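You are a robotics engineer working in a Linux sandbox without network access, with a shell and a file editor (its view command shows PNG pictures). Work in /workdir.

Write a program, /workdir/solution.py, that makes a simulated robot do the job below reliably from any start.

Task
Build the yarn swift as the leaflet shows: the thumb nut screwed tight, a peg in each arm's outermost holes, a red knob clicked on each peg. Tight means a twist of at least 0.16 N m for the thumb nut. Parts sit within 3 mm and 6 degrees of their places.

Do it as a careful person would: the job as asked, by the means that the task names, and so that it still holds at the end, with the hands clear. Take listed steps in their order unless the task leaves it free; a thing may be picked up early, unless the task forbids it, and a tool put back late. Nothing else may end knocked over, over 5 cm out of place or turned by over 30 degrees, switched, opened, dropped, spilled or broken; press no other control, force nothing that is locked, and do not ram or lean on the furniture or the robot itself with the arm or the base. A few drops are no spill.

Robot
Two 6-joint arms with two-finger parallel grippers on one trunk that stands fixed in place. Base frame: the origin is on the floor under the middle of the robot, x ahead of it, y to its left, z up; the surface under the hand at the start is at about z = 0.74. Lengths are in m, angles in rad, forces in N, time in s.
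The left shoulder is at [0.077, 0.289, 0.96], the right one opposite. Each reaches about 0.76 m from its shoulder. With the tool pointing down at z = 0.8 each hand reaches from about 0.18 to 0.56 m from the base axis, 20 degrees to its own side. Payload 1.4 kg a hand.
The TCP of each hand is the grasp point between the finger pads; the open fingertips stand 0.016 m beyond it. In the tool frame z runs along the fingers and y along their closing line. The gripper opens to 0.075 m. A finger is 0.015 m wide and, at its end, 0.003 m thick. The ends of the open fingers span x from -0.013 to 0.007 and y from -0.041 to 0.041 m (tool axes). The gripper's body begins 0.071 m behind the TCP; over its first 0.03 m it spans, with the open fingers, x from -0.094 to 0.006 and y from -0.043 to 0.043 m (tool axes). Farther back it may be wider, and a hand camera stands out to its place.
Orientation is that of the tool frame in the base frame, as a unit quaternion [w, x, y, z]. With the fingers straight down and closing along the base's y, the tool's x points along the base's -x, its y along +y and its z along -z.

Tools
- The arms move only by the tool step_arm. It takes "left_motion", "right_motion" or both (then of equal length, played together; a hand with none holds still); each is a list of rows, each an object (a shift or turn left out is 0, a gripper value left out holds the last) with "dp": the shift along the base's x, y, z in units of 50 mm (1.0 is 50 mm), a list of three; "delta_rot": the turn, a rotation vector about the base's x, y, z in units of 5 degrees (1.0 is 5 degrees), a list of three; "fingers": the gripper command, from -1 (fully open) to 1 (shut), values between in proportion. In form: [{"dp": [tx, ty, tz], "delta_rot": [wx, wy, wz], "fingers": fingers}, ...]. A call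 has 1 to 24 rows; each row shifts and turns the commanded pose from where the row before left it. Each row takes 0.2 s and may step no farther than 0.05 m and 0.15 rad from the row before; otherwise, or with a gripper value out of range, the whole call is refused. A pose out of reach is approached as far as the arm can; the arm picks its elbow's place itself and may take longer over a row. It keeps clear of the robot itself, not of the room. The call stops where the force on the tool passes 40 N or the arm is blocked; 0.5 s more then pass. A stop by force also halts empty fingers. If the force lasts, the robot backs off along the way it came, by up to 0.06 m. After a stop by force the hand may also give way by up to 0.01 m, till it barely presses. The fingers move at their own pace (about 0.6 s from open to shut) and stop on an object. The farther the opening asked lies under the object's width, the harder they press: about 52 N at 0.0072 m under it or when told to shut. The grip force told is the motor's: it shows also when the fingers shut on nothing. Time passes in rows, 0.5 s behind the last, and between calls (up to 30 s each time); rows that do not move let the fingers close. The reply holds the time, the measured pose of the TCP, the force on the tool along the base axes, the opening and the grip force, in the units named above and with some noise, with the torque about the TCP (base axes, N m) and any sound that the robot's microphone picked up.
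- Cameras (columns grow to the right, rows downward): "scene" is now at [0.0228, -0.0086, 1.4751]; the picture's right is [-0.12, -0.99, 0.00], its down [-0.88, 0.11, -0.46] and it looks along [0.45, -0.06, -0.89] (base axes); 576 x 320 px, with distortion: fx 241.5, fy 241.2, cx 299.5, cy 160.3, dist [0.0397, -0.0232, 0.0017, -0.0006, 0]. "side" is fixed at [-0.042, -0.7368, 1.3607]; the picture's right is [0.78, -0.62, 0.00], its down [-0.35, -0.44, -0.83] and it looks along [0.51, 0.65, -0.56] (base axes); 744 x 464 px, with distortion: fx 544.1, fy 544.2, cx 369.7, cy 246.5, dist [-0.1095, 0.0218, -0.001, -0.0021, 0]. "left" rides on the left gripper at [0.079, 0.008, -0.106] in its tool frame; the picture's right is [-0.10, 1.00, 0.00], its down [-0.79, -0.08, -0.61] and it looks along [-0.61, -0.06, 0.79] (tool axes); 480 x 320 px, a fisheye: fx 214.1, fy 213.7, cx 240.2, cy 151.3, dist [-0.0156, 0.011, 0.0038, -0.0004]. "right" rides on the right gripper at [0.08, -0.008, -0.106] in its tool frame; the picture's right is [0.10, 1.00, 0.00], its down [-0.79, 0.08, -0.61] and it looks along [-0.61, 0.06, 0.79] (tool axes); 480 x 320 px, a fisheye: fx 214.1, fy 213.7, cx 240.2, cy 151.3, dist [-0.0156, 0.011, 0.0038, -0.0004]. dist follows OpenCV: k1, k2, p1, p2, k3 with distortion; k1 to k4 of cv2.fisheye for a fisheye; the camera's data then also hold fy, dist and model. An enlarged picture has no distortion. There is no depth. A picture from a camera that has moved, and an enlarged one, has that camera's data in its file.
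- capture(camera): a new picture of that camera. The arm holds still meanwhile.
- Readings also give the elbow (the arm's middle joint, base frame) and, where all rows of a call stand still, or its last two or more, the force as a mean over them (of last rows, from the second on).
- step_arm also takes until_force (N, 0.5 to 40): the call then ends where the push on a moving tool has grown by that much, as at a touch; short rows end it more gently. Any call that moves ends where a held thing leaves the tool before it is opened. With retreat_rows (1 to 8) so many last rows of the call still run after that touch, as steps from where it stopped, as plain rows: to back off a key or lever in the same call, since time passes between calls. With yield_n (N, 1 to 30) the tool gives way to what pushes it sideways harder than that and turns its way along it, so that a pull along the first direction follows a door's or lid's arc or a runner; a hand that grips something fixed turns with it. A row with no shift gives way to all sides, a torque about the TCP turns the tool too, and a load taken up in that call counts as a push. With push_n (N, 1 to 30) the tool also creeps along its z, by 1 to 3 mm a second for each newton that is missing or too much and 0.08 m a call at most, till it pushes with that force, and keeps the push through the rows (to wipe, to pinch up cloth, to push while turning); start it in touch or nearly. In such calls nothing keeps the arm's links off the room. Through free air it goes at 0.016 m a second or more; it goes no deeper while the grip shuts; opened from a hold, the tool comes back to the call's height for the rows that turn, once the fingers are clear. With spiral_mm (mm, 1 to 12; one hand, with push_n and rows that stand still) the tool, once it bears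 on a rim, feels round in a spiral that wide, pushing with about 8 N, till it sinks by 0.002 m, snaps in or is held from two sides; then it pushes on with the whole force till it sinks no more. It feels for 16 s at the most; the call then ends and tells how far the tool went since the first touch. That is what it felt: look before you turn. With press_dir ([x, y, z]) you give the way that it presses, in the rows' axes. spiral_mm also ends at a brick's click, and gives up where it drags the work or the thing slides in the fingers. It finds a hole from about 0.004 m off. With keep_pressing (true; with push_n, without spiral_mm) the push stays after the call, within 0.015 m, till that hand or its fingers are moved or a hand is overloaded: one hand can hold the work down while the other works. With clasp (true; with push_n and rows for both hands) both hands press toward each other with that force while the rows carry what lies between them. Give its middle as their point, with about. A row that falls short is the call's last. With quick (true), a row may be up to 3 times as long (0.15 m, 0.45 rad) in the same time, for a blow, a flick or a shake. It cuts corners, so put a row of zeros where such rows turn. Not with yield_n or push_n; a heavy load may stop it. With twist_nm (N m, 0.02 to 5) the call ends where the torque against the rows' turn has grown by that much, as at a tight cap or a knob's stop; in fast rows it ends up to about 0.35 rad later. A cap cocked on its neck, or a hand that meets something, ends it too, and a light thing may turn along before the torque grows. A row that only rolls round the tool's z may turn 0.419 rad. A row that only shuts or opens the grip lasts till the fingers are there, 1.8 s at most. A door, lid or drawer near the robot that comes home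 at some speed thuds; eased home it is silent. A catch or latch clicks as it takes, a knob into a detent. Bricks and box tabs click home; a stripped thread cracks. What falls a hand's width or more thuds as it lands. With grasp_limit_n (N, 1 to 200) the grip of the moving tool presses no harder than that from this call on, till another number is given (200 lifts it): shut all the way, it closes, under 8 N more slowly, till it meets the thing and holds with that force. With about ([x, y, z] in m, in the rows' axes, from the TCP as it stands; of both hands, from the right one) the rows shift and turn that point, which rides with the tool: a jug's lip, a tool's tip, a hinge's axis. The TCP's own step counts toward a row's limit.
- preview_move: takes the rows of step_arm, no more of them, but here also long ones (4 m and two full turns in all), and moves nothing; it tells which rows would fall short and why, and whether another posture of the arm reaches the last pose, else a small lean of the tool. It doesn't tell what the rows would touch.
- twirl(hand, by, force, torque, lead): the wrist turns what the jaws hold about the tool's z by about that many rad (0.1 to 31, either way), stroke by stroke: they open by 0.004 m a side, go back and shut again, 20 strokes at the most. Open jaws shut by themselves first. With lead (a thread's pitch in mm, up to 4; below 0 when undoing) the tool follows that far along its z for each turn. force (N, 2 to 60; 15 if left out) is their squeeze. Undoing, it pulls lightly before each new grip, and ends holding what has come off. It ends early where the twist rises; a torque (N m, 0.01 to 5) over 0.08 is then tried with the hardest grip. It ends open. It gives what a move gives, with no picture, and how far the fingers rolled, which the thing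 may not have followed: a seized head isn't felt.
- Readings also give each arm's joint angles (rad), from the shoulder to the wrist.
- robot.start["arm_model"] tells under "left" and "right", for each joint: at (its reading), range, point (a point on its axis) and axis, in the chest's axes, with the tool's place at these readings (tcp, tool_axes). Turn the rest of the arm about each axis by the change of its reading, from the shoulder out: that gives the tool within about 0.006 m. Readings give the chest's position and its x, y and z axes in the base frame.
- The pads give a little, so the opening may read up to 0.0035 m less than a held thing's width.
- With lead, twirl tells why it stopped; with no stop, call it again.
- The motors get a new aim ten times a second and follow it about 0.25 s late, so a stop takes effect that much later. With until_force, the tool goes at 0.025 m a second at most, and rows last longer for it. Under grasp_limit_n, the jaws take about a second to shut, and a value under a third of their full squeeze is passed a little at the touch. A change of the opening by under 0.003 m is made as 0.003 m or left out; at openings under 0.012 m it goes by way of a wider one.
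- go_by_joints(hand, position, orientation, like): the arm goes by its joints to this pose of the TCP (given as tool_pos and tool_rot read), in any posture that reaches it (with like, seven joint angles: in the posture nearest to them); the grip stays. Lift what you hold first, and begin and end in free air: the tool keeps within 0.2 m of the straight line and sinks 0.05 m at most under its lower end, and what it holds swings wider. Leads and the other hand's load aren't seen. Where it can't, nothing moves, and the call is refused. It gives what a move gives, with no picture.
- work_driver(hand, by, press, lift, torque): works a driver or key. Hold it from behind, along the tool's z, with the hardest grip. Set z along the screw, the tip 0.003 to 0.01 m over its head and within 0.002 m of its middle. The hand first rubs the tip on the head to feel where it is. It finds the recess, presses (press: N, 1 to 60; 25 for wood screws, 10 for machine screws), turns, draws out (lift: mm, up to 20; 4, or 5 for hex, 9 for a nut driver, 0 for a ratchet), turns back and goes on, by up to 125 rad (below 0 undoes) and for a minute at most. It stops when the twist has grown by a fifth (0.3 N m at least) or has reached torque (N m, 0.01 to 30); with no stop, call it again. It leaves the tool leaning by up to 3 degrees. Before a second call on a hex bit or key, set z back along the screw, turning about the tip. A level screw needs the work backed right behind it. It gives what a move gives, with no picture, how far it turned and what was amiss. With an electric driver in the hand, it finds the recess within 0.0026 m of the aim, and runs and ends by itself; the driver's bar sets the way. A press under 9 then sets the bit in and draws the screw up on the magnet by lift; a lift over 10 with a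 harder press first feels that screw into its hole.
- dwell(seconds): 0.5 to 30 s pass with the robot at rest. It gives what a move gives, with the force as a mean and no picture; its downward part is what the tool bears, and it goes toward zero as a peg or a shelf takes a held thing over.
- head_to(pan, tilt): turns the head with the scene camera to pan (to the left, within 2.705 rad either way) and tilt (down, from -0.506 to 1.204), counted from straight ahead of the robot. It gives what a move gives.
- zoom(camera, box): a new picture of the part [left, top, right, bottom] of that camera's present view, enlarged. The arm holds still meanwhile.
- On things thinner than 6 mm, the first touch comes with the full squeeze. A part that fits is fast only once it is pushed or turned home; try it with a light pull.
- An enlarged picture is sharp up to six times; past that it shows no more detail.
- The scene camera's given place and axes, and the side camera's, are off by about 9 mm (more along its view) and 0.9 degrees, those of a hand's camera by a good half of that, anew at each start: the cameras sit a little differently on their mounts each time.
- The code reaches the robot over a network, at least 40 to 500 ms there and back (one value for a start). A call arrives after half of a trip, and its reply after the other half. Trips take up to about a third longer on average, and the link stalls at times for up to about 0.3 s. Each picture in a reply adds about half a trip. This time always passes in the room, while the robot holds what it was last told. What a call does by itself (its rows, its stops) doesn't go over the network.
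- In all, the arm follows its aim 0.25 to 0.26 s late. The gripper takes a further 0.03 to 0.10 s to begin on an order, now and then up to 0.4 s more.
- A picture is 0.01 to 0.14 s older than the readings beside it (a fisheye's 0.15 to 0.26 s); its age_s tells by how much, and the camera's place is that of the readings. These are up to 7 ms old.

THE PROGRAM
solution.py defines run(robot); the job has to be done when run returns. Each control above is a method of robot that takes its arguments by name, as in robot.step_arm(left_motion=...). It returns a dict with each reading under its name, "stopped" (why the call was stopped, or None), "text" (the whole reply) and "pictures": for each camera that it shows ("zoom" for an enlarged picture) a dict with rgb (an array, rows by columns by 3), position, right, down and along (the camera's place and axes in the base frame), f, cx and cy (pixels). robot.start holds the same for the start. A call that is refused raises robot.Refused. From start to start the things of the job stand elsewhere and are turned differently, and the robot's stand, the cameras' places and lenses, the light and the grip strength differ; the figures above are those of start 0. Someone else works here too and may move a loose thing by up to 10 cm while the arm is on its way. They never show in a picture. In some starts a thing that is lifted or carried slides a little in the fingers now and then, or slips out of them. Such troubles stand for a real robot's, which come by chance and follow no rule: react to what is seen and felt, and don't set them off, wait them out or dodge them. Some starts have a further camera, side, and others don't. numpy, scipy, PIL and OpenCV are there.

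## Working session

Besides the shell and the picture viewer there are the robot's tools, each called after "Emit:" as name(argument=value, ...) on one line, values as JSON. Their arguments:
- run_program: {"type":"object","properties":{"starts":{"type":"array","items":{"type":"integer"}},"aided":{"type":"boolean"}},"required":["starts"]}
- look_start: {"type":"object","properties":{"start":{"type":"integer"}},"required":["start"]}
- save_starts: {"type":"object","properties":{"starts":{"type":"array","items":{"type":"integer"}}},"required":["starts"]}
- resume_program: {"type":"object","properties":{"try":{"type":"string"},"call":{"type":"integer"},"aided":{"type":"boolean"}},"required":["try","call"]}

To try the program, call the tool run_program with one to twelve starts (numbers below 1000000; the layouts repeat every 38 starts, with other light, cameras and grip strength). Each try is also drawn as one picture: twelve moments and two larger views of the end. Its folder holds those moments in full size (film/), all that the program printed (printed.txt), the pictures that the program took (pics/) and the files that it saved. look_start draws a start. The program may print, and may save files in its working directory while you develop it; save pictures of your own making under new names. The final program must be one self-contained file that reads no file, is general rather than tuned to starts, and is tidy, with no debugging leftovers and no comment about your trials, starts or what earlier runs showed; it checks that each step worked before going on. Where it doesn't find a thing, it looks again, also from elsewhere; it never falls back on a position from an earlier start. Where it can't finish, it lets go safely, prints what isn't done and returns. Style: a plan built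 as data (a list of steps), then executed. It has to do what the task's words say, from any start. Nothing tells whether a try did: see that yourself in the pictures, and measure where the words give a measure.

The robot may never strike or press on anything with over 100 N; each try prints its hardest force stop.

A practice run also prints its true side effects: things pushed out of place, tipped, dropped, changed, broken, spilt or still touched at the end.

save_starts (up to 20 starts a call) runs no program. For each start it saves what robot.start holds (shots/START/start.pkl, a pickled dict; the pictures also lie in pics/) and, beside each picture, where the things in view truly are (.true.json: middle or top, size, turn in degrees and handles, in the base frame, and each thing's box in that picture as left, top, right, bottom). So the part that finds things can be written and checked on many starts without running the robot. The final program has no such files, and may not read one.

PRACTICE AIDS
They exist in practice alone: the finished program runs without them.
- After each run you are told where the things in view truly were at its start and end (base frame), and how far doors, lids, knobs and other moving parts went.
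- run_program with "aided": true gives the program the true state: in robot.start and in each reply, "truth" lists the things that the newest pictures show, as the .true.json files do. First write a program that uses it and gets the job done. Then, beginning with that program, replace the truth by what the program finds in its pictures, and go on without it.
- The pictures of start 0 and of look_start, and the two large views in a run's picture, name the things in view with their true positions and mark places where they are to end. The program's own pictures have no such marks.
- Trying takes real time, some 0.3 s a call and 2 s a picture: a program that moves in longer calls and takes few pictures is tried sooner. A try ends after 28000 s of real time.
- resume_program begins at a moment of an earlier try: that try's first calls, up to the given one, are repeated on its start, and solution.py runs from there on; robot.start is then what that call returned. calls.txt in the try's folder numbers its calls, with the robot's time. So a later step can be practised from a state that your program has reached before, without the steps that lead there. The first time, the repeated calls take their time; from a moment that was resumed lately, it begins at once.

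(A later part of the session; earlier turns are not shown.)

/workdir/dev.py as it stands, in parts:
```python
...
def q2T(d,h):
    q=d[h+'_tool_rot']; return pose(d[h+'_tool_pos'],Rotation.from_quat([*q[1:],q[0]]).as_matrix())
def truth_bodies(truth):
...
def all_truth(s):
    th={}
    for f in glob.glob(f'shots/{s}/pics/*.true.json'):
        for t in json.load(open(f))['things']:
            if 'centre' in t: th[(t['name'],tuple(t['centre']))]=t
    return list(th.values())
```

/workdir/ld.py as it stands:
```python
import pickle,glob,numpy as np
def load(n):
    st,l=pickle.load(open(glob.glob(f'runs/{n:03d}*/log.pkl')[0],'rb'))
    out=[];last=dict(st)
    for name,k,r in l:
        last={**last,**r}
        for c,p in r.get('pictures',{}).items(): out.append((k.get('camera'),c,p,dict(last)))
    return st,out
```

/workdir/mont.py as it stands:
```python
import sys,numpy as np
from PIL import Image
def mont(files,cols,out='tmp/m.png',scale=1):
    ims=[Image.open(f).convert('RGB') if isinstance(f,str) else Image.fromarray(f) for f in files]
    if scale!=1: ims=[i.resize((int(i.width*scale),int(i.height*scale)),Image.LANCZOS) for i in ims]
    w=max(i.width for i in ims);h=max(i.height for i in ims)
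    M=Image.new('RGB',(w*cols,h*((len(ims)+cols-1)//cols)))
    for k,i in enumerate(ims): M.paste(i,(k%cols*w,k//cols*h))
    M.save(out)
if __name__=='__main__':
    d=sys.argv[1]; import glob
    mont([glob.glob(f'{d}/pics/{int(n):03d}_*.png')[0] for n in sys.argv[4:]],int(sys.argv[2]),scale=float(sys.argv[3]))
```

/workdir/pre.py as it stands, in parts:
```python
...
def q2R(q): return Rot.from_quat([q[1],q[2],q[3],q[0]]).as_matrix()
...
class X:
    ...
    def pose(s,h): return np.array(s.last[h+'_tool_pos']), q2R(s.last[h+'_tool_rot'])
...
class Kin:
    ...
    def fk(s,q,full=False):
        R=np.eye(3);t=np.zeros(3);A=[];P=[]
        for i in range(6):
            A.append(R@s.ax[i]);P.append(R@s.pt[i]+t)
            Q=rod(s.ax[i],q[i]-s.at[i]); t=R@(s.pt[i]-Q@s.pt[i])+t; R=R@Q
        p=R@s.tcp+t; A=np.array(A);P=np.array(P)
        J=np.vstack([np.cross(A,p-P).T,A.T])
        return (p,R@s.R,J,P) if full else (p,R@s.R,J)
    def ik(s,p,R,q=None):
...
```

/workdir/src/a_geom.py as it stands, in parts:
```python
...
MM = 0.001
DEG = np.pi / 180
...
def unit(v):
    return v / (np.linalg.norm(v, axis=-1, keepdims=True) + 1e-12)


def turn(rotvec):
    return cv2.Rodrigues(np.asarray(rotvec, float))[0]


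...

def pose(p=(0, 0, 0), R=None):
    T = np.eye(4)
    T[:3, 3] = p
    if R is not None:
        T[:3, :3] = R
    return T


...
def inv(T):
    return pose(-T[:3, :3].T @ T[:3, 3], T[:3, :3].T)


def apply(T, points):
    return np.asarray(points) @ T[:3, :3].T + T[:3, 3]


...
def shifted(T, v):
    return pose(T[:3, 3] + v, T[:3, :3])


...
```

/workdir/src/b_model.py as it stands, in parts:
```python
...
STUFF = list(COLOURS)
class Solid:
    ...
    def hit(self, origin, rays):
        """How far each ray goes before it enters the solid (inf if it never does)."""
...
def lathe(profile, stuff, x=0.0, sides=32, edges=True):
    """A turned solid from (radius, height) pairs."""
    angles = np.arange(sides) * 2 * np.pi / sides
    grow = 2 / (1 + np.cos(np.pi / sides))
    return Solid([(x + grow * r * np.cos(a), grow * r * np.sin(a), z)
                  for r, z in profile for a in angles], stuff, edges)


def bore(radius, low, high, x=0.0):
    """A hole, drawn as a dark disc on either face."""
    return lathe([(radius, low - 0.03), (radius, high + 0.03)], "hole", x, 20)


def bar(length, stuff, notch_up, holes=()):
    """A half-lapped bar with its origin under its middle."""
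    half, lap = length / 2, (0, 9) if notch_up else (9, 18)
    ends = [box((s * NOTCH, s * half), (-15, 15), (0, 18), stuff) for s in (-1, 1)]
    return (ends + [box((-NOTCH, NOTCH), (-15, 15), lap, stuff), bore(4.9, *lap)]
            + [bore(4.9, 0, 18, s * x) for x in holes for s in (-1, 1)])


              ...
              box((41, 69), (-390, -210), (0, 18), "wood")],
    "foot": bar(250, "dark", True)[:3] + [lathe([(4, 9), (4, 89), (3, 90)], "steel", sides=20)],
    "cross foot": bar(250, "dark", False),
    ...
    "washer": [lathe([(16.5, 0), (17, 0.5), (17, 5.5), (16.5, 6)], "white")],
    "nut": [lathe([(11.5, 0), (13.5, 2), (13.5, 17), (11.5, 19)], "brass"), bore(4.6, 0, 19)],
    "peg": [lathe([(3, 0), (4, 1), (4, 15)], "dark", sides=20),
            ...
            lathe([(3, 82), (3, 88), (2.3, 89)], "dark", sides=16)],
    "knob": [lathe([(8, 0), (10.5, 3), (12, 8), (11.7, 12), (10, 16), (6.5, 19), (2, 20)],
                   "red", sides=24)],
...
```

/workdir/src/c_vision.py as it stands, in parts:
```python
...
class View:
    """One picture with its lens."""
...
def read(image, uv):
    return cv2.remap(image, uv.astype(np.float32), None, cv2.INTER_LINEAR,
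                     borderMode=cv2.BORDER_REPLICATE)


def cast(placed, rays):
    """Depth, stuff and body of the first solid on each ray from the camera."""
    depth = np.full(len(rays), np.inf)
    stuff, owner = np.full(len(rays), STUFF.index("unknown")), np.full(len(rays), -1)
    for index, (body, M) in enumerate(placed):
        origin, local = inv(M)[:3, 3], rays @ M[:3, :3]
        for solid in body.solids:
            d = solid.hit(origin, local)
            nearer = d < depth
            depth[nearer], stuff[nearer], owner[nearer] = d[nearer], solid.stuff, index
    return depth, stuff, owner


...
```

View /workdir/tmp/m.png

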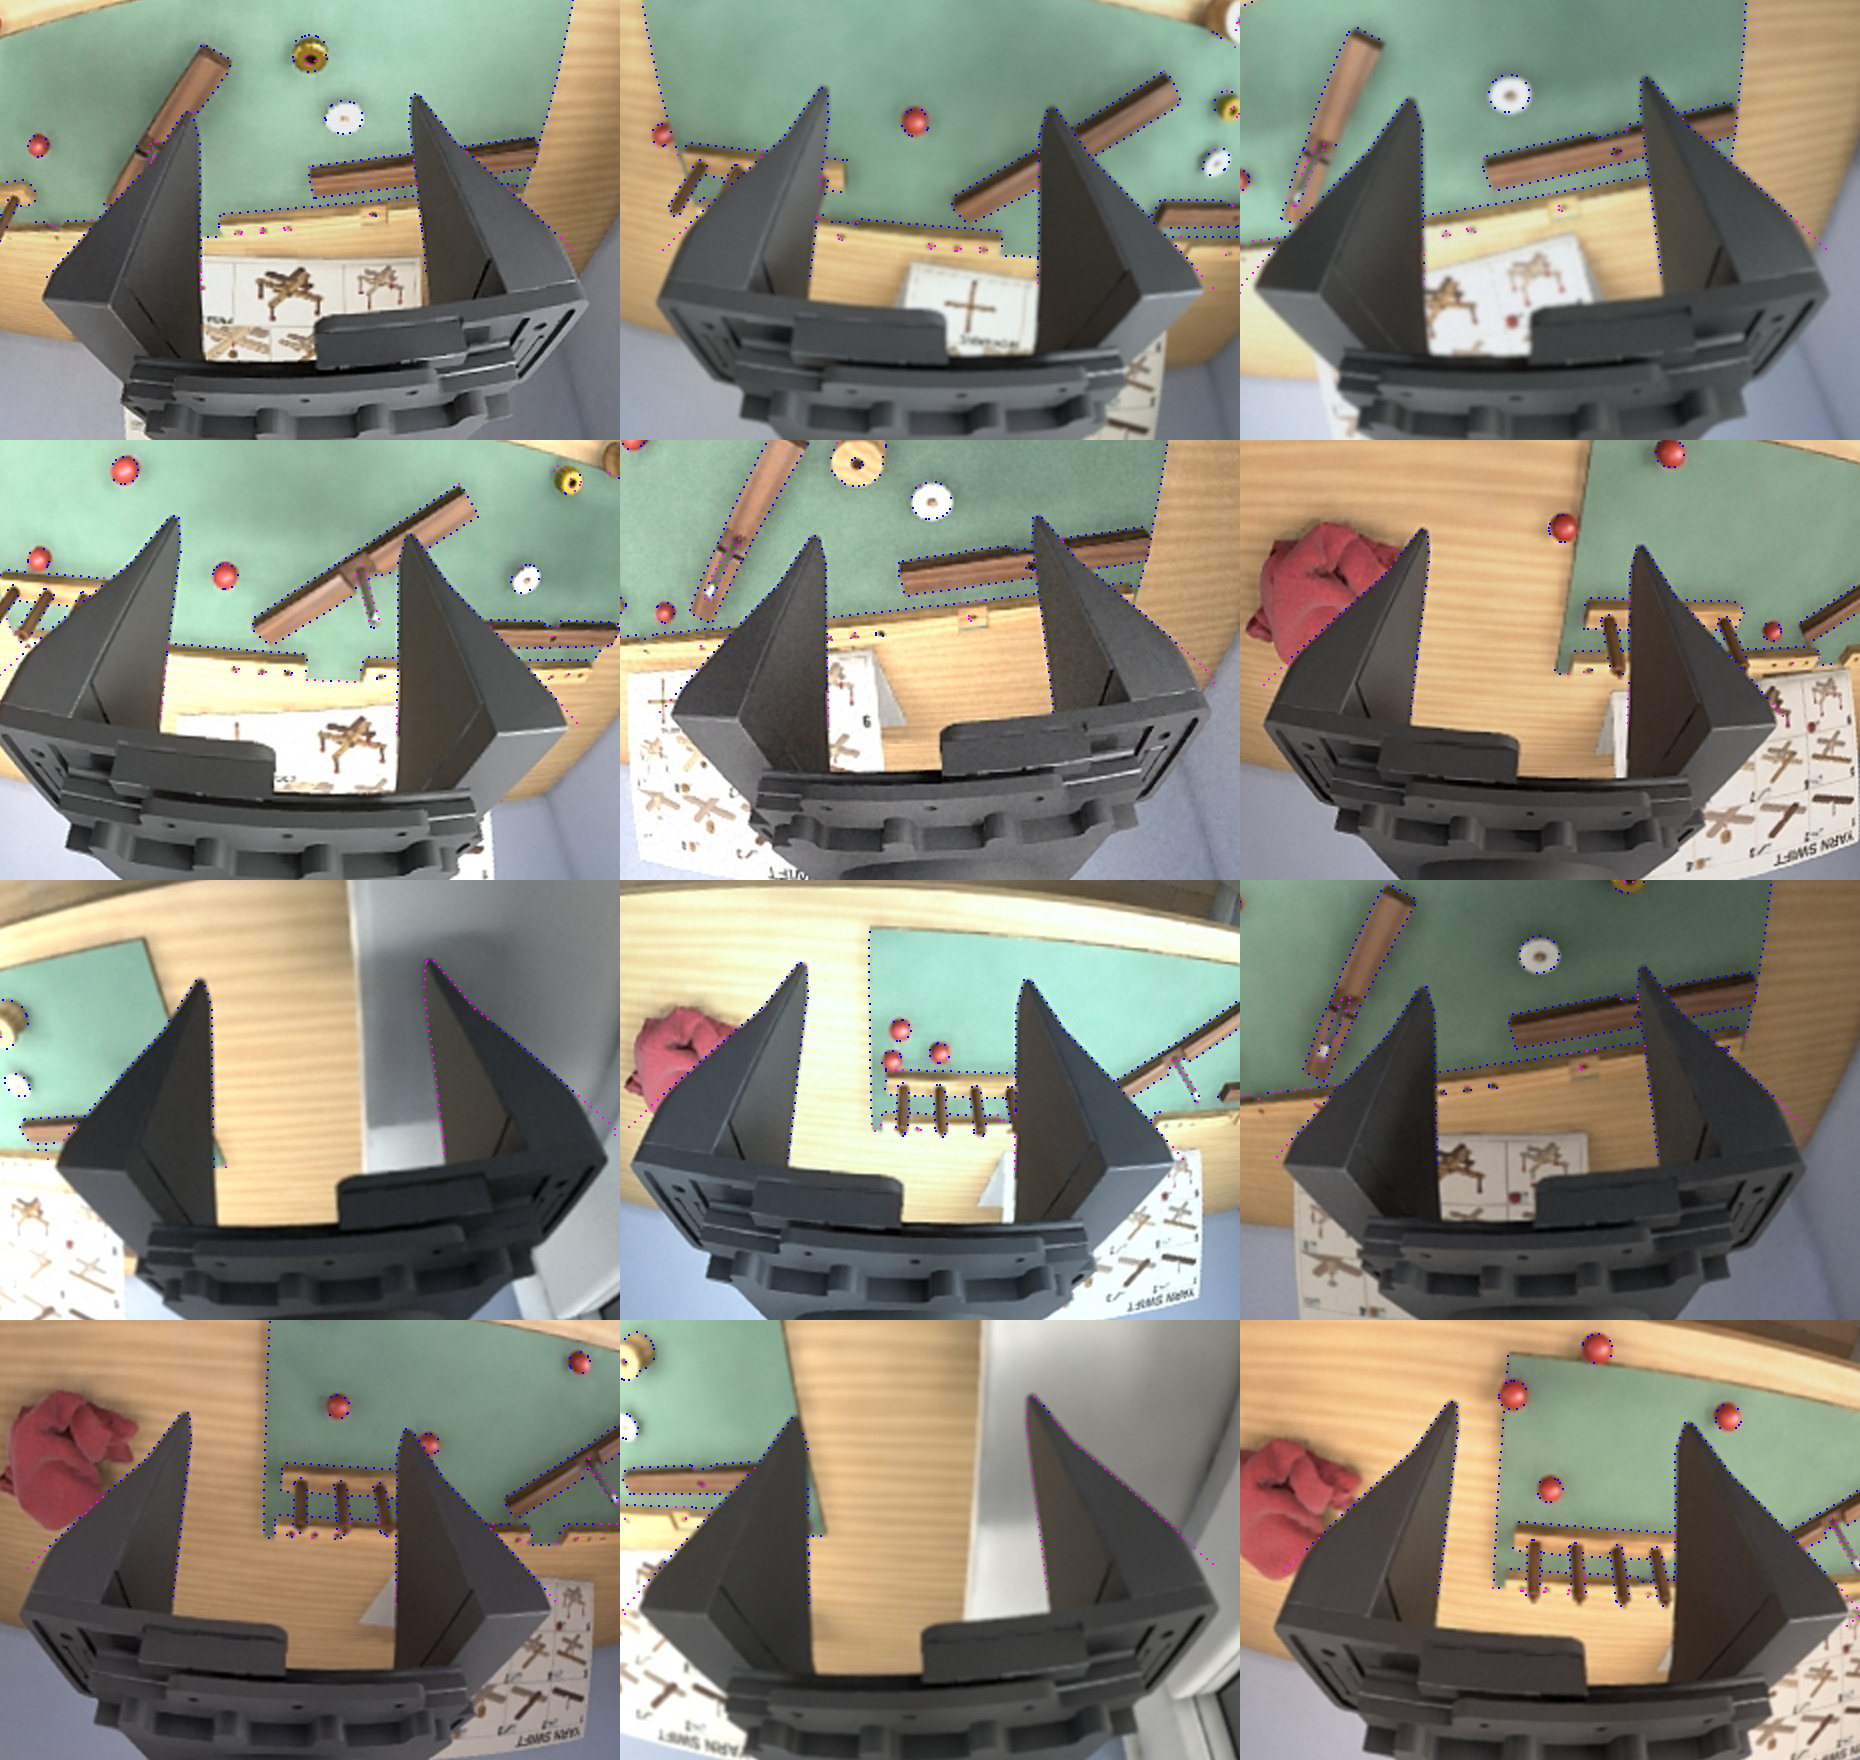

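```bash
cd /workdir && cat > t6.py <<'EOF'
from dev import *
from pre import Kin,q2R
import sys
for run in (5,7,8,9,11):
  try: st,l=pickle.load(open(glob.glob(f'runs/{run:03d}*/log.pkl')[0],'rb'))
  except Exception as e: print(run,e); continue
  for h in ('left','right'):
    K=Kin(st['arm_model'][h],np.array(st['chest position'])); T=q2T(st,h); A=[];Bq=[];q=K.at.copy()
    for name,k,r in l:
        if name=='go_by_joints' and k['hand']==h: T=pose(k['position'],q2R(k['orientation']))
        if name=='step_arm' and k.get(h+'_motion'):
            for row in k[h+'_motion']:
                T=pose(T[:3,3]+np.array(row.get('dp',[0,0,0]))*.05,turn(np.array(row.get('delta_rot',[0,0,0]))*5*DEG)@T[:3,:3])
            if r['stopped']: print('stopped',r['stopped']); break
            M=q2T(r,h); q,m=K.ik(M[:3,3],M[:3,:3],q); qc,m2=K.ik(T[:3,3],T[:3,:3],q)
            if m2.min()<0.02: continue
            J=K.fk(q)[2]; A.append(J.T@np.r_[r[h+'_force'],r[h+'_torque']]); Bq.append(qc-q)
    if len(A)<8: continue
    A=np.array(A);Bq=np.array(Bq)*1000
    print(run,h,len(A))
    for j in range(6):
        c=np.polyfit(A[:,j],Bq[:,j],1); print('  J%d slope %.1f mrad/Nm (kp %.1f) icpt %.1f resid %.1f  lag mean %.1f sd %.1f'%(j+1,c[0],-1000/c[0],c[1],np.std(Bq[:,j]-np.polyval(c,A[:,j])),Bq[:,j].mean(),Bq[:,j].std()))
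print(l[-1][2]['text'][:900]); print(st['arm_model']['left'])
EOF
python3 t6.py; python3 - <<'EOF'
import sys; sys.path.insert(0,'/workdir')
from dev import *
for S in range(20):
    B=truth_bodies(all_truth(S)); st=pickle.load(open(f'shots/{S}/start.pkl','rb')); p=B[0].p
    print(S,p[:2].round(3),'L %.3f R %.3f'%(np.hypot(p[0]-.06,p[1]-.3),np.hypot(p[0]-.06,p[1]+.3)),list(st['pictures']),end=' | ' if S%2==0 else '\n')
EOF
```

```text
5 left 12
  J1 slope -2.2 mrad/Nm (kp 459.8) icpt -2.1 resid 7.4  lag mean -2.2 sd 7.4
  J2 slope 15.1 mrad/Nm (kp -66.3) icpt -1.1 resid 12.4  lag mean 5.4 sd 14.9
  J3 slope -9.3 mrad/Nm (kp 107.8) icpt 2.5 resid 10.1  lag mean -4.8 sd 15.1
  J4 slope 10.3 mrad/Nm (kp -97.2) icpt 1.2 resid 23.2  lag mean 6.9 sd 25.0
  J5 slope -2.9 mrad/Nm (kp 341.5) icpt 2.1 resid 5.4  lag mean 2.2 sd 5.4
  J6 slope -190.7 mrad/Nm (kp 5.2) icpt -12.1 resid 14.4  lag mean -5.0 sd 26.4
7 left 48
  J1 slope -4.0 mrad/Nm (kp 251.7) icpt -0.9 resid 4.6  lag mean -0.8 sd 4.7
  J2 slope 26.0 mrad/Nm (kp -38.5) icpt -9.5 resid 11.2  lag mean -5.8 sd 20.1
  J3 slope -9.0 mrad/Nm (kp 111.3) icpt -5.6 resid 7.1  lag mean -5.8 sd 16.1
  J4 slope 6.5 mrad/Nm (kp -153.6) icpt 0.0 resid 11.3  lag mean -0.3 sd 13.7
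  J5 slope -4.3 mrad/Nm (kp 229.9) icpt 0.2 resid 8.1  lag mean 0.1 sd 8.1
  J6 slope -40.3 mrad/Nm (kp 24.8) icpt -1.0 resid 9.5  lag mean -1.3 sd 10.3
8 list index out of range
11 left 11
  J1 slope -11.5 mrad/Nm (kp 87.1) icpt -1.4 resid 6.9  lag mean -1.0 sd 7.4
  J2 slope 14.3 mrad/Nm (kp -69.7) icpt 10.9 resid 18.2  lag mean 12.4 sd 21.4
  J3 slope -11.4 mrad/Nm (kp 87.5) icpt -3.6 resid 6.6  lag mean -11.1 sd 18.6
  J4 slope 5.3 mrad/Nm (kp -188.2) icpt 0.8 resid 22.8  lag mean 3.2 sd 23.4
  J5 slope -22.2 mrad/Nm (kp 45.0) icpt 8.5 resid 3.9  lag mean 9.5 sd 5.5
  J6 slope -76.2 mrad/Nm (kp 13.1) icpt -4.3 resid 20.7  lag mean 0.8 sd 25.1
taken
{'at': [0.29706, 0.25063, 0.0, 1.58965, 1.2994, 1.57307, 0.28676], 'range': [[-2.58309, 3.01942], [-1.53589, 2.05949], [0.0, 0.0], [0.03491, 3.05433], [-1.53589, 1.53589], [0.03491, 3.10669], [-2.05949, 2.05949]], 'point': [[0.06, 0.3, -0.0409], [0.0791, 0.2941, 0.0], [0.0791, 0.2941, 0.0], [0.1417, 0.2749, 0.2557], [0.3828, 0.2011, 0.2483], [0.4207, 0.1896, 0.1744], [0.383, 0.2012, 0.139]], 'axis': [[0.0, 0.0, -1.0], [0.2927, 0.9562, 0.0], [0.0, 0.0, 0.0], [0.2927, 0.9562, 0.0], [0.2927, 0.9562, 0.0], [0.9562, -0.2927, 0.0018], [-0.0023, -0.0016, 1.0]], 'slides': [False, False, False, False, False, False, False], 'tcp': [0.3393, 0.2018, 0.0079], 'tool_axes': [[-0.9999, 0.0104, -0.0023], [0.0104, 0.9999, 0.0016], [0.0023, 0.0016, -1.0]]}
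0 [ 0.48 -0.08] L 0.570 R 0.479 ['scene', 'right', 'left', 'side'] | 1 [ 0.43 -0.08] L 0.534 R 0.435 ['scene', 'right', 'left', 'side']
2 [0.43 0.02] L 0.468 R 0.493 ['scene', 'right', 'left', 'side'] | 3 [ 0.48 -0.13] L 0.605 R 0.458 ['scene', 'right', 'left', 'side']
4 [ 0.39 -0.13] L 0.539 R 0.367 ['scene', 'right', 'left', 'side'] | 5 [ 0.43 -0.13] L 0.571 R 0.412 ['scene', 'right', 'left', 'side']
6 [0.43 0.02] L 0.468 R 0.493 ['scene', 'right', 'left', 'side'] | 7 [ 0.34 -0.03] L 0.430 R 0.385 ['scene', 'right', 'left', 'side']
8 [0.39 0.07] L 0.398 R 0.492 ['scene', 'right', 'left', 'side'] | 9 [ 0.39 -0.03] L 0.463 R 0.423 ['scene', 'right', 'left', 'side']
10 [ 0.48 -0.03] L 0.538 R 0.504 ['scene', 'right', 'left', 'side'] | 11 [ 0.39 -0.08] L 0.500 R 0.392 ['scene', 'right', 'left', 'side']
12 [0.43 0.07] L 0.440 R 0.527 ['scene', 'right', 'left', 'side'] | 13 [0.48 0.07] L 0.483 R 0.563 ['scene', 'right', 'left', 'side']
14 [ 0.43 -0.08] L 0.534 R 0.435 ['scene', 'right', 'left', 'side'] | 15 [0.39 0.02] L 0.429 R 0.456 ['scene', 'right', 'left', 'side']
16 [ 0.48 -0.08] L 0.570 R 0.479 ['scene', 'right', 'left', 'side'] | 17 [0.48 0.02] L 0.509 R 0.532 ['scene', 'right', 'left', 'side']
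18 [ 0.39 -0.03] L 0.463 R 0.423 ['scene', 'right', 'left', 'side'] | 19 [ 0.34 -0.08] L 0.469 R 0.352 ['scene', 'right', 'left', 'side']
```

```bash
cd /workdir && python3 - <<'EOF'
s=open('src/b_model.py').read()
s=s.replace('''def bore(radius, low, high, x=0.0):
    """A hole, drawn as a dark disc on either face."""
    return lathe([(radius, low - 0.03), (radius, high + 0.03)], "hole", x, 20)''','''def bore(radius, low, high, x=0.0):
    """A hole, drawn as a dark disc just under either face."""
    return lathe([(radius, low + 0.8), (radius, high - 0.8)], "hole", x, 20)''')
s=s.replace("bore(4.9,","bore(4.35,").replace("bore(4.6,","bore(4.35,")
s=s.replace('lathe([(4, 9), (4, 89), (3, 90)]','lathe([(3.85, 9), (3.85, 89.2), (3.05, 90)]')
s=s.replace('[(8, 0), (10.5, 3), (12, 8), (11.7, 12),','[(11.4, 0), (12, 1), (12, 10), (11.6, 12),')
s=s.replace('[(11.5, 0), (13.5, 2), (13.5, 17), (11.5, 19)]','[(11.5, 0), (13.6, 2), (13.8, 17), (12.3, 19)]')
open('src/b_model.py','w').write(s)
s=open('src/c_vision.py').read()
s=s.replace("            d = solid.hit(origin, local)\n","            d = solid.hit(origin, local) - (0.002 if solid.stuff == STUFF.index(\"hole\") else 0)\n")
open('src/c_vision.py','w').write(s)
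EOF
cat > src/d_arm.py <<'EOF'


# --------------------------------------------------------------------------- the arms

FRICTION = np.array([7, 26, 18, 22, 18, 18]) * 1e-3      # how far a moving joint trails its aim
SCATTER = np.array([1.5, 4, 4, 3, 3, 4]) * 1e-3          # how much a joint's stop scatters
OPEN = 0.075


class Setback(Exception):
    """A step did not go as it should."""


def pose_errors(goals, poses):
    """Shift and turn, in base axes, from each pose to its goal."""
    turns = Rotation.from_matrix(goals[:, :3, :3] @ poses[:, :3, :3].transpose(0, 2, 1))
    return np.c_[goals[:, :3, 3] - poses[:, :3, 3], turns.as_rotvec()]


class Chain:
    """The six joints of one arm."""

    def __init__(self, model, chest):
        used = [k for k, (low, high) in enumerate(model["range"]) if high > low]
        self.home = np.array(model["at"])[used]
        self.low, self.high = np.array(model["range"])[used].T
        self.points = apply(chest, np.array(model["point"])[used])
        self.axes = unit(np.array(model["axis"])[used] @ chest[:3, :3].T)
        self.tool = chest @ pose(model["tcp"], squared(np.array(model["tool_axes"]).T))
        upper, fore = unit(np.diff(self.points[1:4], axis=0))
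        self.low[2] = self.home[2] - np.arccos(upper @ fore) + 0.1

    def forward(self, q):
        """Tool poses and Jacobians for rows of joint angles."""
        q = np.atleast_2d(q)
        T = np.tile(np.eye(4), (len(q), 1, 1))
        axes, points = np.zeros((2, len(q), 6, 3))
        for k, (axis, point) in enumerate(zip(self.axes, self.points)):
            axes[:, k], points[:, k] = T[:, :3, :3] @ axis, T[:, :3, :3] @ point + T[:, :3, 3]
            step = np.tile(np.eye(4), (len(q), 1, 1))
            step[:, :3, :3] = Rotation.from_rotvec((q[:, k:k + 1] - self.home[k]) * axis).as_matrix()
            step[:, :3, 3] = point - step[:, :3, :3] @ point
            T = T @ step
        T = T @ self.tool
        J = np.concatenate([np.cross(axes, T[:, None, :3, 3] - points), axes], 2)
        return T, J.transpose(0, 2, 1)

    def solve(self, goals, seed=None):
        """Joint angles for tool poses, and how far each stays from its limits (-1: no reach)."""
        goals = np.reshape(goals, (-1, 4, 4))
        q = np.tile(self.home if seed is None else seed, (len(goals), 1))
        if seed is None:
            q[:, 0] += (self.bearing(goals[:, :3, 3]) - self.bearing(self.points[3])) * self.axes[0, 2]
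            q[:, 5] -= q[:, 5]
        for _ in range(30):
            T, J = self.forward(q)
            error = pose_errors(goals, T)
            if np.abs(error).max() < 2e-5:
                break
            Jt = J.transpose(0, 2, 1)
            step = (Jt @ np.linalg.solve(J @ Jt + 2e-5 * np.eye(6), error[..., None]))[..., 0]
            q = np.clip(q + step / np.maximum(1, np.abs(step).max(1, keepdims=True) / 0.5),
                        self.low, self.high)
        margin = np.minimum(q - self.low, self.high - q).min(1)
        return q, np.where(np.abs(error).max(1) < 1e-3, margin, -1.0)

    def bearing(self, points):
        away = np.asarray(points)[..., :2] - self.points[0, :2]
        return np.arctan2(away[..., 1], away[..., 0])


class Arm:
    """One arm: its readings, what they are off by, and moves that allow for friction."""

    def __init__(self, robot, hand):
        start = robot.start
        chest = pose(start["chest position"], squared(np.array(start["chest axes"]).T))
        self.robot, self.hand, self.chain = robot, hand, Chain(start["arm_model"][hand], chest)
        self.q, self.offset, self.load = self.chain.home, np.zeros(6), None
        self.lag = np.array([-FRICTION, FRICTION])
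        self.note(start)
        self.aim = self.q.copy()
        self.given_mount = self.mount = inv(self.reading) @ View(start["pictures"][hand]).T

    def note(self, reply):
        w, *xyz = reply[self.hand + "_tool_rot"]
        self.reading = pose(reply[self.hand + "_tool_pos"], Rotation.from_quat([*xyz, w]).as_matrix())
        self.q = self.chain.solve(self.reading, self.q)[0][0]
        self.opening = reply[self.hand + "_opening"]
        self.reply = reply
        return reply

    @property
    def T(self):
        """Where the tool truly is, as well as that is known."""
        return self.chain.forward(self.q + self.offset)[0][0]

    def correct(self, T):
        self.offset = self.chain.solve(T, self.q + self.offset)[0][0] - self.q

    def rows(self, aims, grip=None):
        """Rows that take the commanded pose through these joint angles."""
        poses = self.chain.forward(np.vstack([self.aim, aims]))[0]
        rows = []
        for step in pose_errors(poses[1:], poses[:-1]):
            count = int(max(np.linalg.norm(step[:3]) / 0.049, np.linalg.norm(step[3:]) / 0.148)) + 1
            row = {"dp": (step[:3] / count / 0.05).tolist(),
                   "delta_rot": (step[3:] / count / (5 * DEG)).tolist()}
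            if grip is not None:
                row["fingers"] = float(np.clip(1 - 2 * grip / OPEN, -1, 1))
            rows += [row] * count
        return rows

    def send(self, aims, grip=None, **options):
        rows = self.rows(aims, grip)
        self.aim = np.array(aims[-1])
        for first in range(0, len(rows), 24):
            reply = self.note(self.robot.step_arm(
                **{self.hand + "_motion": rows[first:first + 24]}, **options))
            if reply["stopped"]:
                self.aim = self.q.copy()
                break
        return reply

    def follow(self, path, grip=None, learn=True, **options):
        """Goes through joint angles, each joint aimed ahead by what its friction takes."""
        last, way, aims = self.q.copy(), np.zeros(6, int), []
        for q in path:
            moves = np.abs(q - last) > 1e-3
            way[moves], last[moves] = np.sign(q - last)[moves], q[moves]
            aims.append(last + np.choose(way + 1, [self.lag[0], self.lag.mean(0), self.lag[1]]))
        reply = self.send(aims, grip, **options)
        if learn and not reply["stopped"]:
            missed = np.clip(last - self.q, -0.03, 0.03)
            self.lag += missed * np.array([(way < 0) * 0.8 + (way > 0) * 0.3,
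                                           (way > 0) * 0.8 + (way < 0) * 0.3])
        return reply

    def line(self, *goals, pace=0.035):
        """Joint angles, as they are read, along straight lines through tool poses."""
        poses = [self.T]
        for goal in goals:
            T, error = poses[-1], pose_errors(goal[None], poses[-1][None])[0]
            count = int(max(np.linalg.norm(error[:3]), 0.3 * np.linalg.norm(error[3:])) / pace) + 1
            poses += [pose(T[:3, 3] + t * error[:3], turn(t * error[3:]) @ T[:3, :3])
                      for t in np.arange(1, count + 1) / count]
        q, margin = self.chain.solve(poses[1:], self.q + self.offset)
        if margin.min() < 0:
            raise Setback(f"the {self.hand} hand does not reach that far")
        return q - self.offset

    def move(self, *goals, pace=0.035, **options):
        return self.follow(self.line(*goals, pace=pace), **options)

    def grip(self, opening, **options):
        return self.send([self.aim], opening, **options)

    def trim(self, goal, point, slack, rounds=6):
        """Nudges those joints that best bring a point of the tool to its place at the goal.

        slack holds, as rows, shifts and turns of about the size that may be left over.
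        """
        weight, at = np.linalg.inv(slack).T, pose(point)
        for attempt in range(rounds + 1):
            T, J = (a[0] for a in self.chain.forward(self.q + self.offset))
            J[:3] += np.cross(J[3:].T, T[:3, :3] @ point).T
            A, error = weight @ J, weight @ pose_errors((goal @ at)[None], (T @ at)[None])[0]
            if np.abs(error).max() < 1 or attempt == rounds:
                return np.abs(error).max()
            best = (np.inf, None)
            for chosen in map(np.array, itertools.product((False, True), repeat=6)):
                if chosen.any():
                    step = np.zeros(6)
                    step[chosen] = np.linalg.lstsq(A[:, chosen], error, rcond=None)[0]
                    cost = ((error - A @ step) ** 2).sum() + ((A * SCATTER)[:, chosen] ** 2).sum()
                    best = min(best, (cost, step), key=lambda choice: choice[0])
            self.follow([self.q + best[1]])
EOF
python3 - <<'EOF'
s=open('/workdir/src/a_geom.py').read()
s=s.replace('''def pose(p=(0, 0, 0), R=None):''','''def squared(R):
    """The rotation nearest to a matrix of rounded axes."""
    return Rotation.from_matrix(R).as_matrix()


def pose(p=(0, 0, 0), R=None):''')
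open('/workdir/src/a_geom.py','w').write(s)
EOF
sed -i "s/\[a-c\]_/[a-z]_/" dev.py
cat > mk.py <<'EOF'
"""python3 mk.py [exp.py] -> solution.py = src/* (+ devkit + experiment)"""
import sys,glob
s=''.join(open(f).read() for f in sorted(glob.glob('/workdir/src/[a-z]_*.py')))
if len(sys.argv)>1: s+='\n\n'+open('/workdir/kit.py').read()+'\n\n'+open(sys.argv[1]).read()
open('/workdir/solution.py','w').write(s)
compile(s,'solution.py','exec')
EOF
cat > kit.py <<'EOF'
import pickle,time
np.set_printoptions(precision=2, suppress=True, linewidth=200)
class Rec:
    def __init__(s,robot): s.r=robot; s.start=robot.start; s.Refused=robot.Refused; s.log=[]
    def __getattr__(s,n):
        if n.startswith('__') or n=='r': raise AttributeError(n)
        def f(**k):
            r=getattr(s.r,n)(**k); s.log.append((n,k,r)); return r
        return f
    def save(s): pickle.dump((s.start,s.log),open('log.pkl','wb'))
def down(p,yaw=0,pitch=0): return pose(p,turn(Z*yaw*DEG)@turn(-Y*pitch*DEG)@np.diag([-1.,1,-1]))
def err(goal,T): return pose_errors(goal[None],T[None])[0]*np.r_[[1000]*3,[57.3]*3]
EOF
cat > e1.py <<'EOF'
def run(robot):
    r=Rec(robot); L=Arm(r,'left'); R=Arm(r,'right')
    R.move(down((.25,-.45,1.0),-20))
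    of=L.follow
    def f(path,**k):
        q0=L.q.copy(); x=of(path,**k)
        print('   want',np.round((path[-1]-q0)*1000).astype(int),'miss',np.round((path[-1]-L.q)*1000).astype(int),'err',np.round(err(G,L.T),1),x['stopped'] or ''); return x
    L.follow=f
    slack=np.diag([.7*MM,.7*MM,3*MM,1*DEG,1*DEG,1*DEG])
    for p,yaw,pitch in [((.40,.2,.9),0,0),((.42,0.0,.9),-45,15),((.40,.05,.88),45,0),((.48,-.05,.9),-45,30),((.3,.3,.86),-80,0),((.55,.2,.86),80,0)]:
        G=down(p,yaw,pitch); print(p,yaw,pitch)
        L.move(shifted(G,Z*.03),G)
        print('  ->',L.trim(G,np.zeros(3),slack,8),np.round(L.lag*1000).astype(int).tolist())
    L.follow=of
    G=down((.25,.2,.775),0,0); L.move(shifted(G,Z*.1),G,grip=0.0)
    for d in (5,5,5,5,5,10,10,10):
        T=L.chain.forward(L.aim)[0][0]; x=L.send(L.chain.solve(shifted(T,-Z*d*MM),L.aim)[0]); x=L.note(r.dwell(seconds=.6))
        print(d,L.reading[:3,3]*1000,x['left_force'],x['left_torque'],np.round((L.aim-L.q)*1000),np.round(L.chain.forward(L.q)[1][0][2],3))
    L.move(shifted(G,Z*.04)); print(L.lag*1000, err(shifted(G,Z*.04),L.T))
    x=L.move(shifted(G,-Z*.04),until_force=8); print(x['text']); print(L.reading[:3,3])
    L.move(shifted(G,Z*.04),learn=False); print(err(shifted(G,Z*.04),L.T))
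    L.move(G); x=L.send([L.aim]*10,push_n=15); print(x['text']); L.aim=L.q.copy()
    L.move(shifted(G,Z*.04),learn=False); print(err(shifted(G,Z*.04),L.T))
    r.save()
EOF
python3 mk.py e1.py
```

```text
(no output)
```

Emit:
run_program(starts=[7], aided=true)

```text
start 7: the program ran to its end; ended at 94 s after 63 calls; force stops 0; side effects: none; picture: runs/012_start7/film.png
truly, at the start (base frame, m): cross foot middle [0.405, 0.245, 0.758], turned -88.0 degrees; swift spacer middle [0.32, 0.331, 0.766], turned -127.0 degrees; thrust washer middle [0.325, 0.16, 0.76], turned -90.0 degrees; swift arm middle [0.475, 0.185, 0.758], turned -90.0 degrees; swift arm middle [0.475, -0.245, 0.758], turned -90.0 degrees; swift peg middle [0.39, -0.262, 0.796], turned -90.0 degrees; swift peg middle [0.39, -0.307, 0.796], turned -90.0 degrees; swift peg middle [0.39, -0.352, 0.796], turned -90.0 degrees; swift peg middle [0.39, -0.397, 0.796], turned -90.0 degrees; thumb nut middle [0.239, 0.242, 0.758], turned -170.0 degrees; peg knob middle [0.525, -0.303, 0.75], turned 87.0 degrees; peg knob middle [0.413, -0.218, 0.759], turned 14.0 degrees; peg knob middle [0.229, -0.248, 0.759], turned 38.0 degrees; peg knob middle [0.253, -0.177, 0.759], turned -149.0 degrees; swift foot middle [0.335, -0.03, 0.794], turned -45.0 degrees; swift project board middle [0.345, -0.03, 0.753], turned -90.0 degrees
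truly, at the end (base frame, m): cross foot middle [0.405, 0.245, 0.758], turned -88.0 degrees; swift spacer middle [0.32, 0.331, 0.766], turned -127.0 degrees; thrust washer middle [0.325, 0.16, 0.76], turned -90.0 degrees; swift arm middle [0.475, 0.185, 0.758], turned -90.0 degrees; swift arm middle [0.475, -0.245, 0.758], turned -90.0 degrees; swift peg middle [0.39, -0.262, 0.796], turned -90.0 degrees; swift peg middle [0.39, -0.307, 0.796], turned -90.0 degrees; swift peg middle [0.39, -0.352, 0.796], turned -90.0 degrees; swift peg middle [0.39, -0.397, 0.796], turned -90.0 degrees; thumb nut middle [0.239, 0.242, 0.758], turned -170.0 degrees; peg knob middle [0.525, -0.303, 0.75], turned 87.0 degrees; peg knob middle [0.413, -0.218, 0.759], turned 14.0 degrees; peg knob middle [0.229, -0.248, 0.759], turned 38.0 degrees; peg knob middle [0.253, -0.177, 0.759], turned -149.0 degrees; swift foot middle [0.335, -0.03, 0.794], turned -45.0 degrees; swift project board middle [0.345, -0.03, 0.753], turned -90.0 degrees
-0.02 -0.  ]
10 [249.9 198.5 764.2] [-1.0, 0.4, 13.8] [-0.04, 0.02, 0.03] [  -4.  115.   19. -120.   10.  -13.] [-0.   -0.2  -0.11  0.04 -0.02 -0.  ]
10 [249.9 198.5 764.2] [-1.2, 0.4, 13.5] [0.0, 0.04, 0.05] [  -4.  156.   21. -164.   10.  -13.] [-0.   -0.2  -0.11  0.04 -0.02 -0.  ]
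10 [249.9 198.5 764.2] [-0.8, 1.6, 13.5] [-0.02, 0.01, 0.09] [  -4.  199.   21. -207.   10.  -13.] [-0.   -0.2  -0.11  0.04 -0.02 -0.  ]
[[ -7.49  -6.46   0.6  -46.53 -17.79 -19.44]
 [ -2.71  22.6   12.6  -16.65  12.17  10.37]] [-11.8    6.4  -40.7    1.61   3.33  -0.  ]
time_s: 87.4
left_tool_pos: [0.2519, 0.2003, 0.7707]
left_tool_rot: [0.011, 0.005, 1.0, -0.003]
left_force: [-0.2, 0.0, 2.6]
left_torque: [-0.04, 0.07, 0.01]
left_opening: 0.0
left_gripper_force: 36.4
left_joint angles: [0.401, 0.298, 0.0, 2.431, 0.389, 1.573, 0.391]
left_elbow: [0.15, 0.2619, 1.2119]
right_tool_pos: [0.2506, -0.4518, 1.0009]
right_tool_rot: [-0.006, 0.174, 0.985, 0.009]
right_force: [0.6, 0.9, -0.8]
right_torque: [-0.1, -0.05, -0.03]
right_opening: 0.075
right_gripper_force: 0.0
right_joint angles: [-0.63, 0.07, 0.0, 1.674, 1.417, 1.56, -0.279]
right_elbow: [0.0911, -0.3229, 1.2229]
left joints allow a turn about the tool's z of: [2.094, -1.745]
chest position: [0.0002, -0.0002, 0.96]
chest axes: [[1.0, 0.0, 0.0], [0.0, 1.0, 0.0], [0.0, 0.0, 1.0]]
head pan, tilt: [-0.087, 1.129]
[0.25 0.2  0.77]
[ -1.3    0.3  -29.9    0.69   0.69  -0.  ]
time_s: 92.7
left_tool_pos: [0.2504, 0.1997, 0.7643]
left_tool_rot: [0.003, -0.001, 1.0, -0.003]
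left_force: [-0.3, 0.9, 12.0]
left_mean force: [0.22, 0.23, 4.53]
left_torque: [0.0, 0.01, -0.05]
left_opening: 0.0
left_gripper_force: 36.5
left_joint angles: [0.403, 0.332, 0.0, 2.428, 0.375, 1.569, 0.405]
left_elbow: [0.1572, 0.2578, 1.21]
left hand out of reach, approached as far as the arm can: row 8 (row 8: the arm would meet the robot's body; short by 0.0 m and 0.0 rad)
right_tool_pos: [0.2506, -0.4518, 1.0009]
right_tool_rot: [-0.006, 0.174, 0.985, 0.009]
right_force: [0.3, 0.4, -0.6]
right_mean force: [-1.15, 0.83, -0.45]
right_torque: [-0.06, -0.05, -0.08]
right_opening: 0.075
right_gripper_force: 0.0
right_joint angles: [-0.63, 0.07, 0.0, 1.672, 1.417, 1.56, -0.279]
right_elbow: [0.0911, -0.3229, 1.2229]
left joints allow a turn about the tool's z of: [2.094, -1.745]
chest position: [0.0001, -0.0003, 0.96]
chest axes: [[1.0, 0.0, 0.0001], [0.0, 1.0, 0.0001], [-0.0001, -0.0001, 1.0]]
head pan, tilt: [-0.087, 1.129]
[-1.6  -1.5  20.8   0.11  1.15 -0.23]
```

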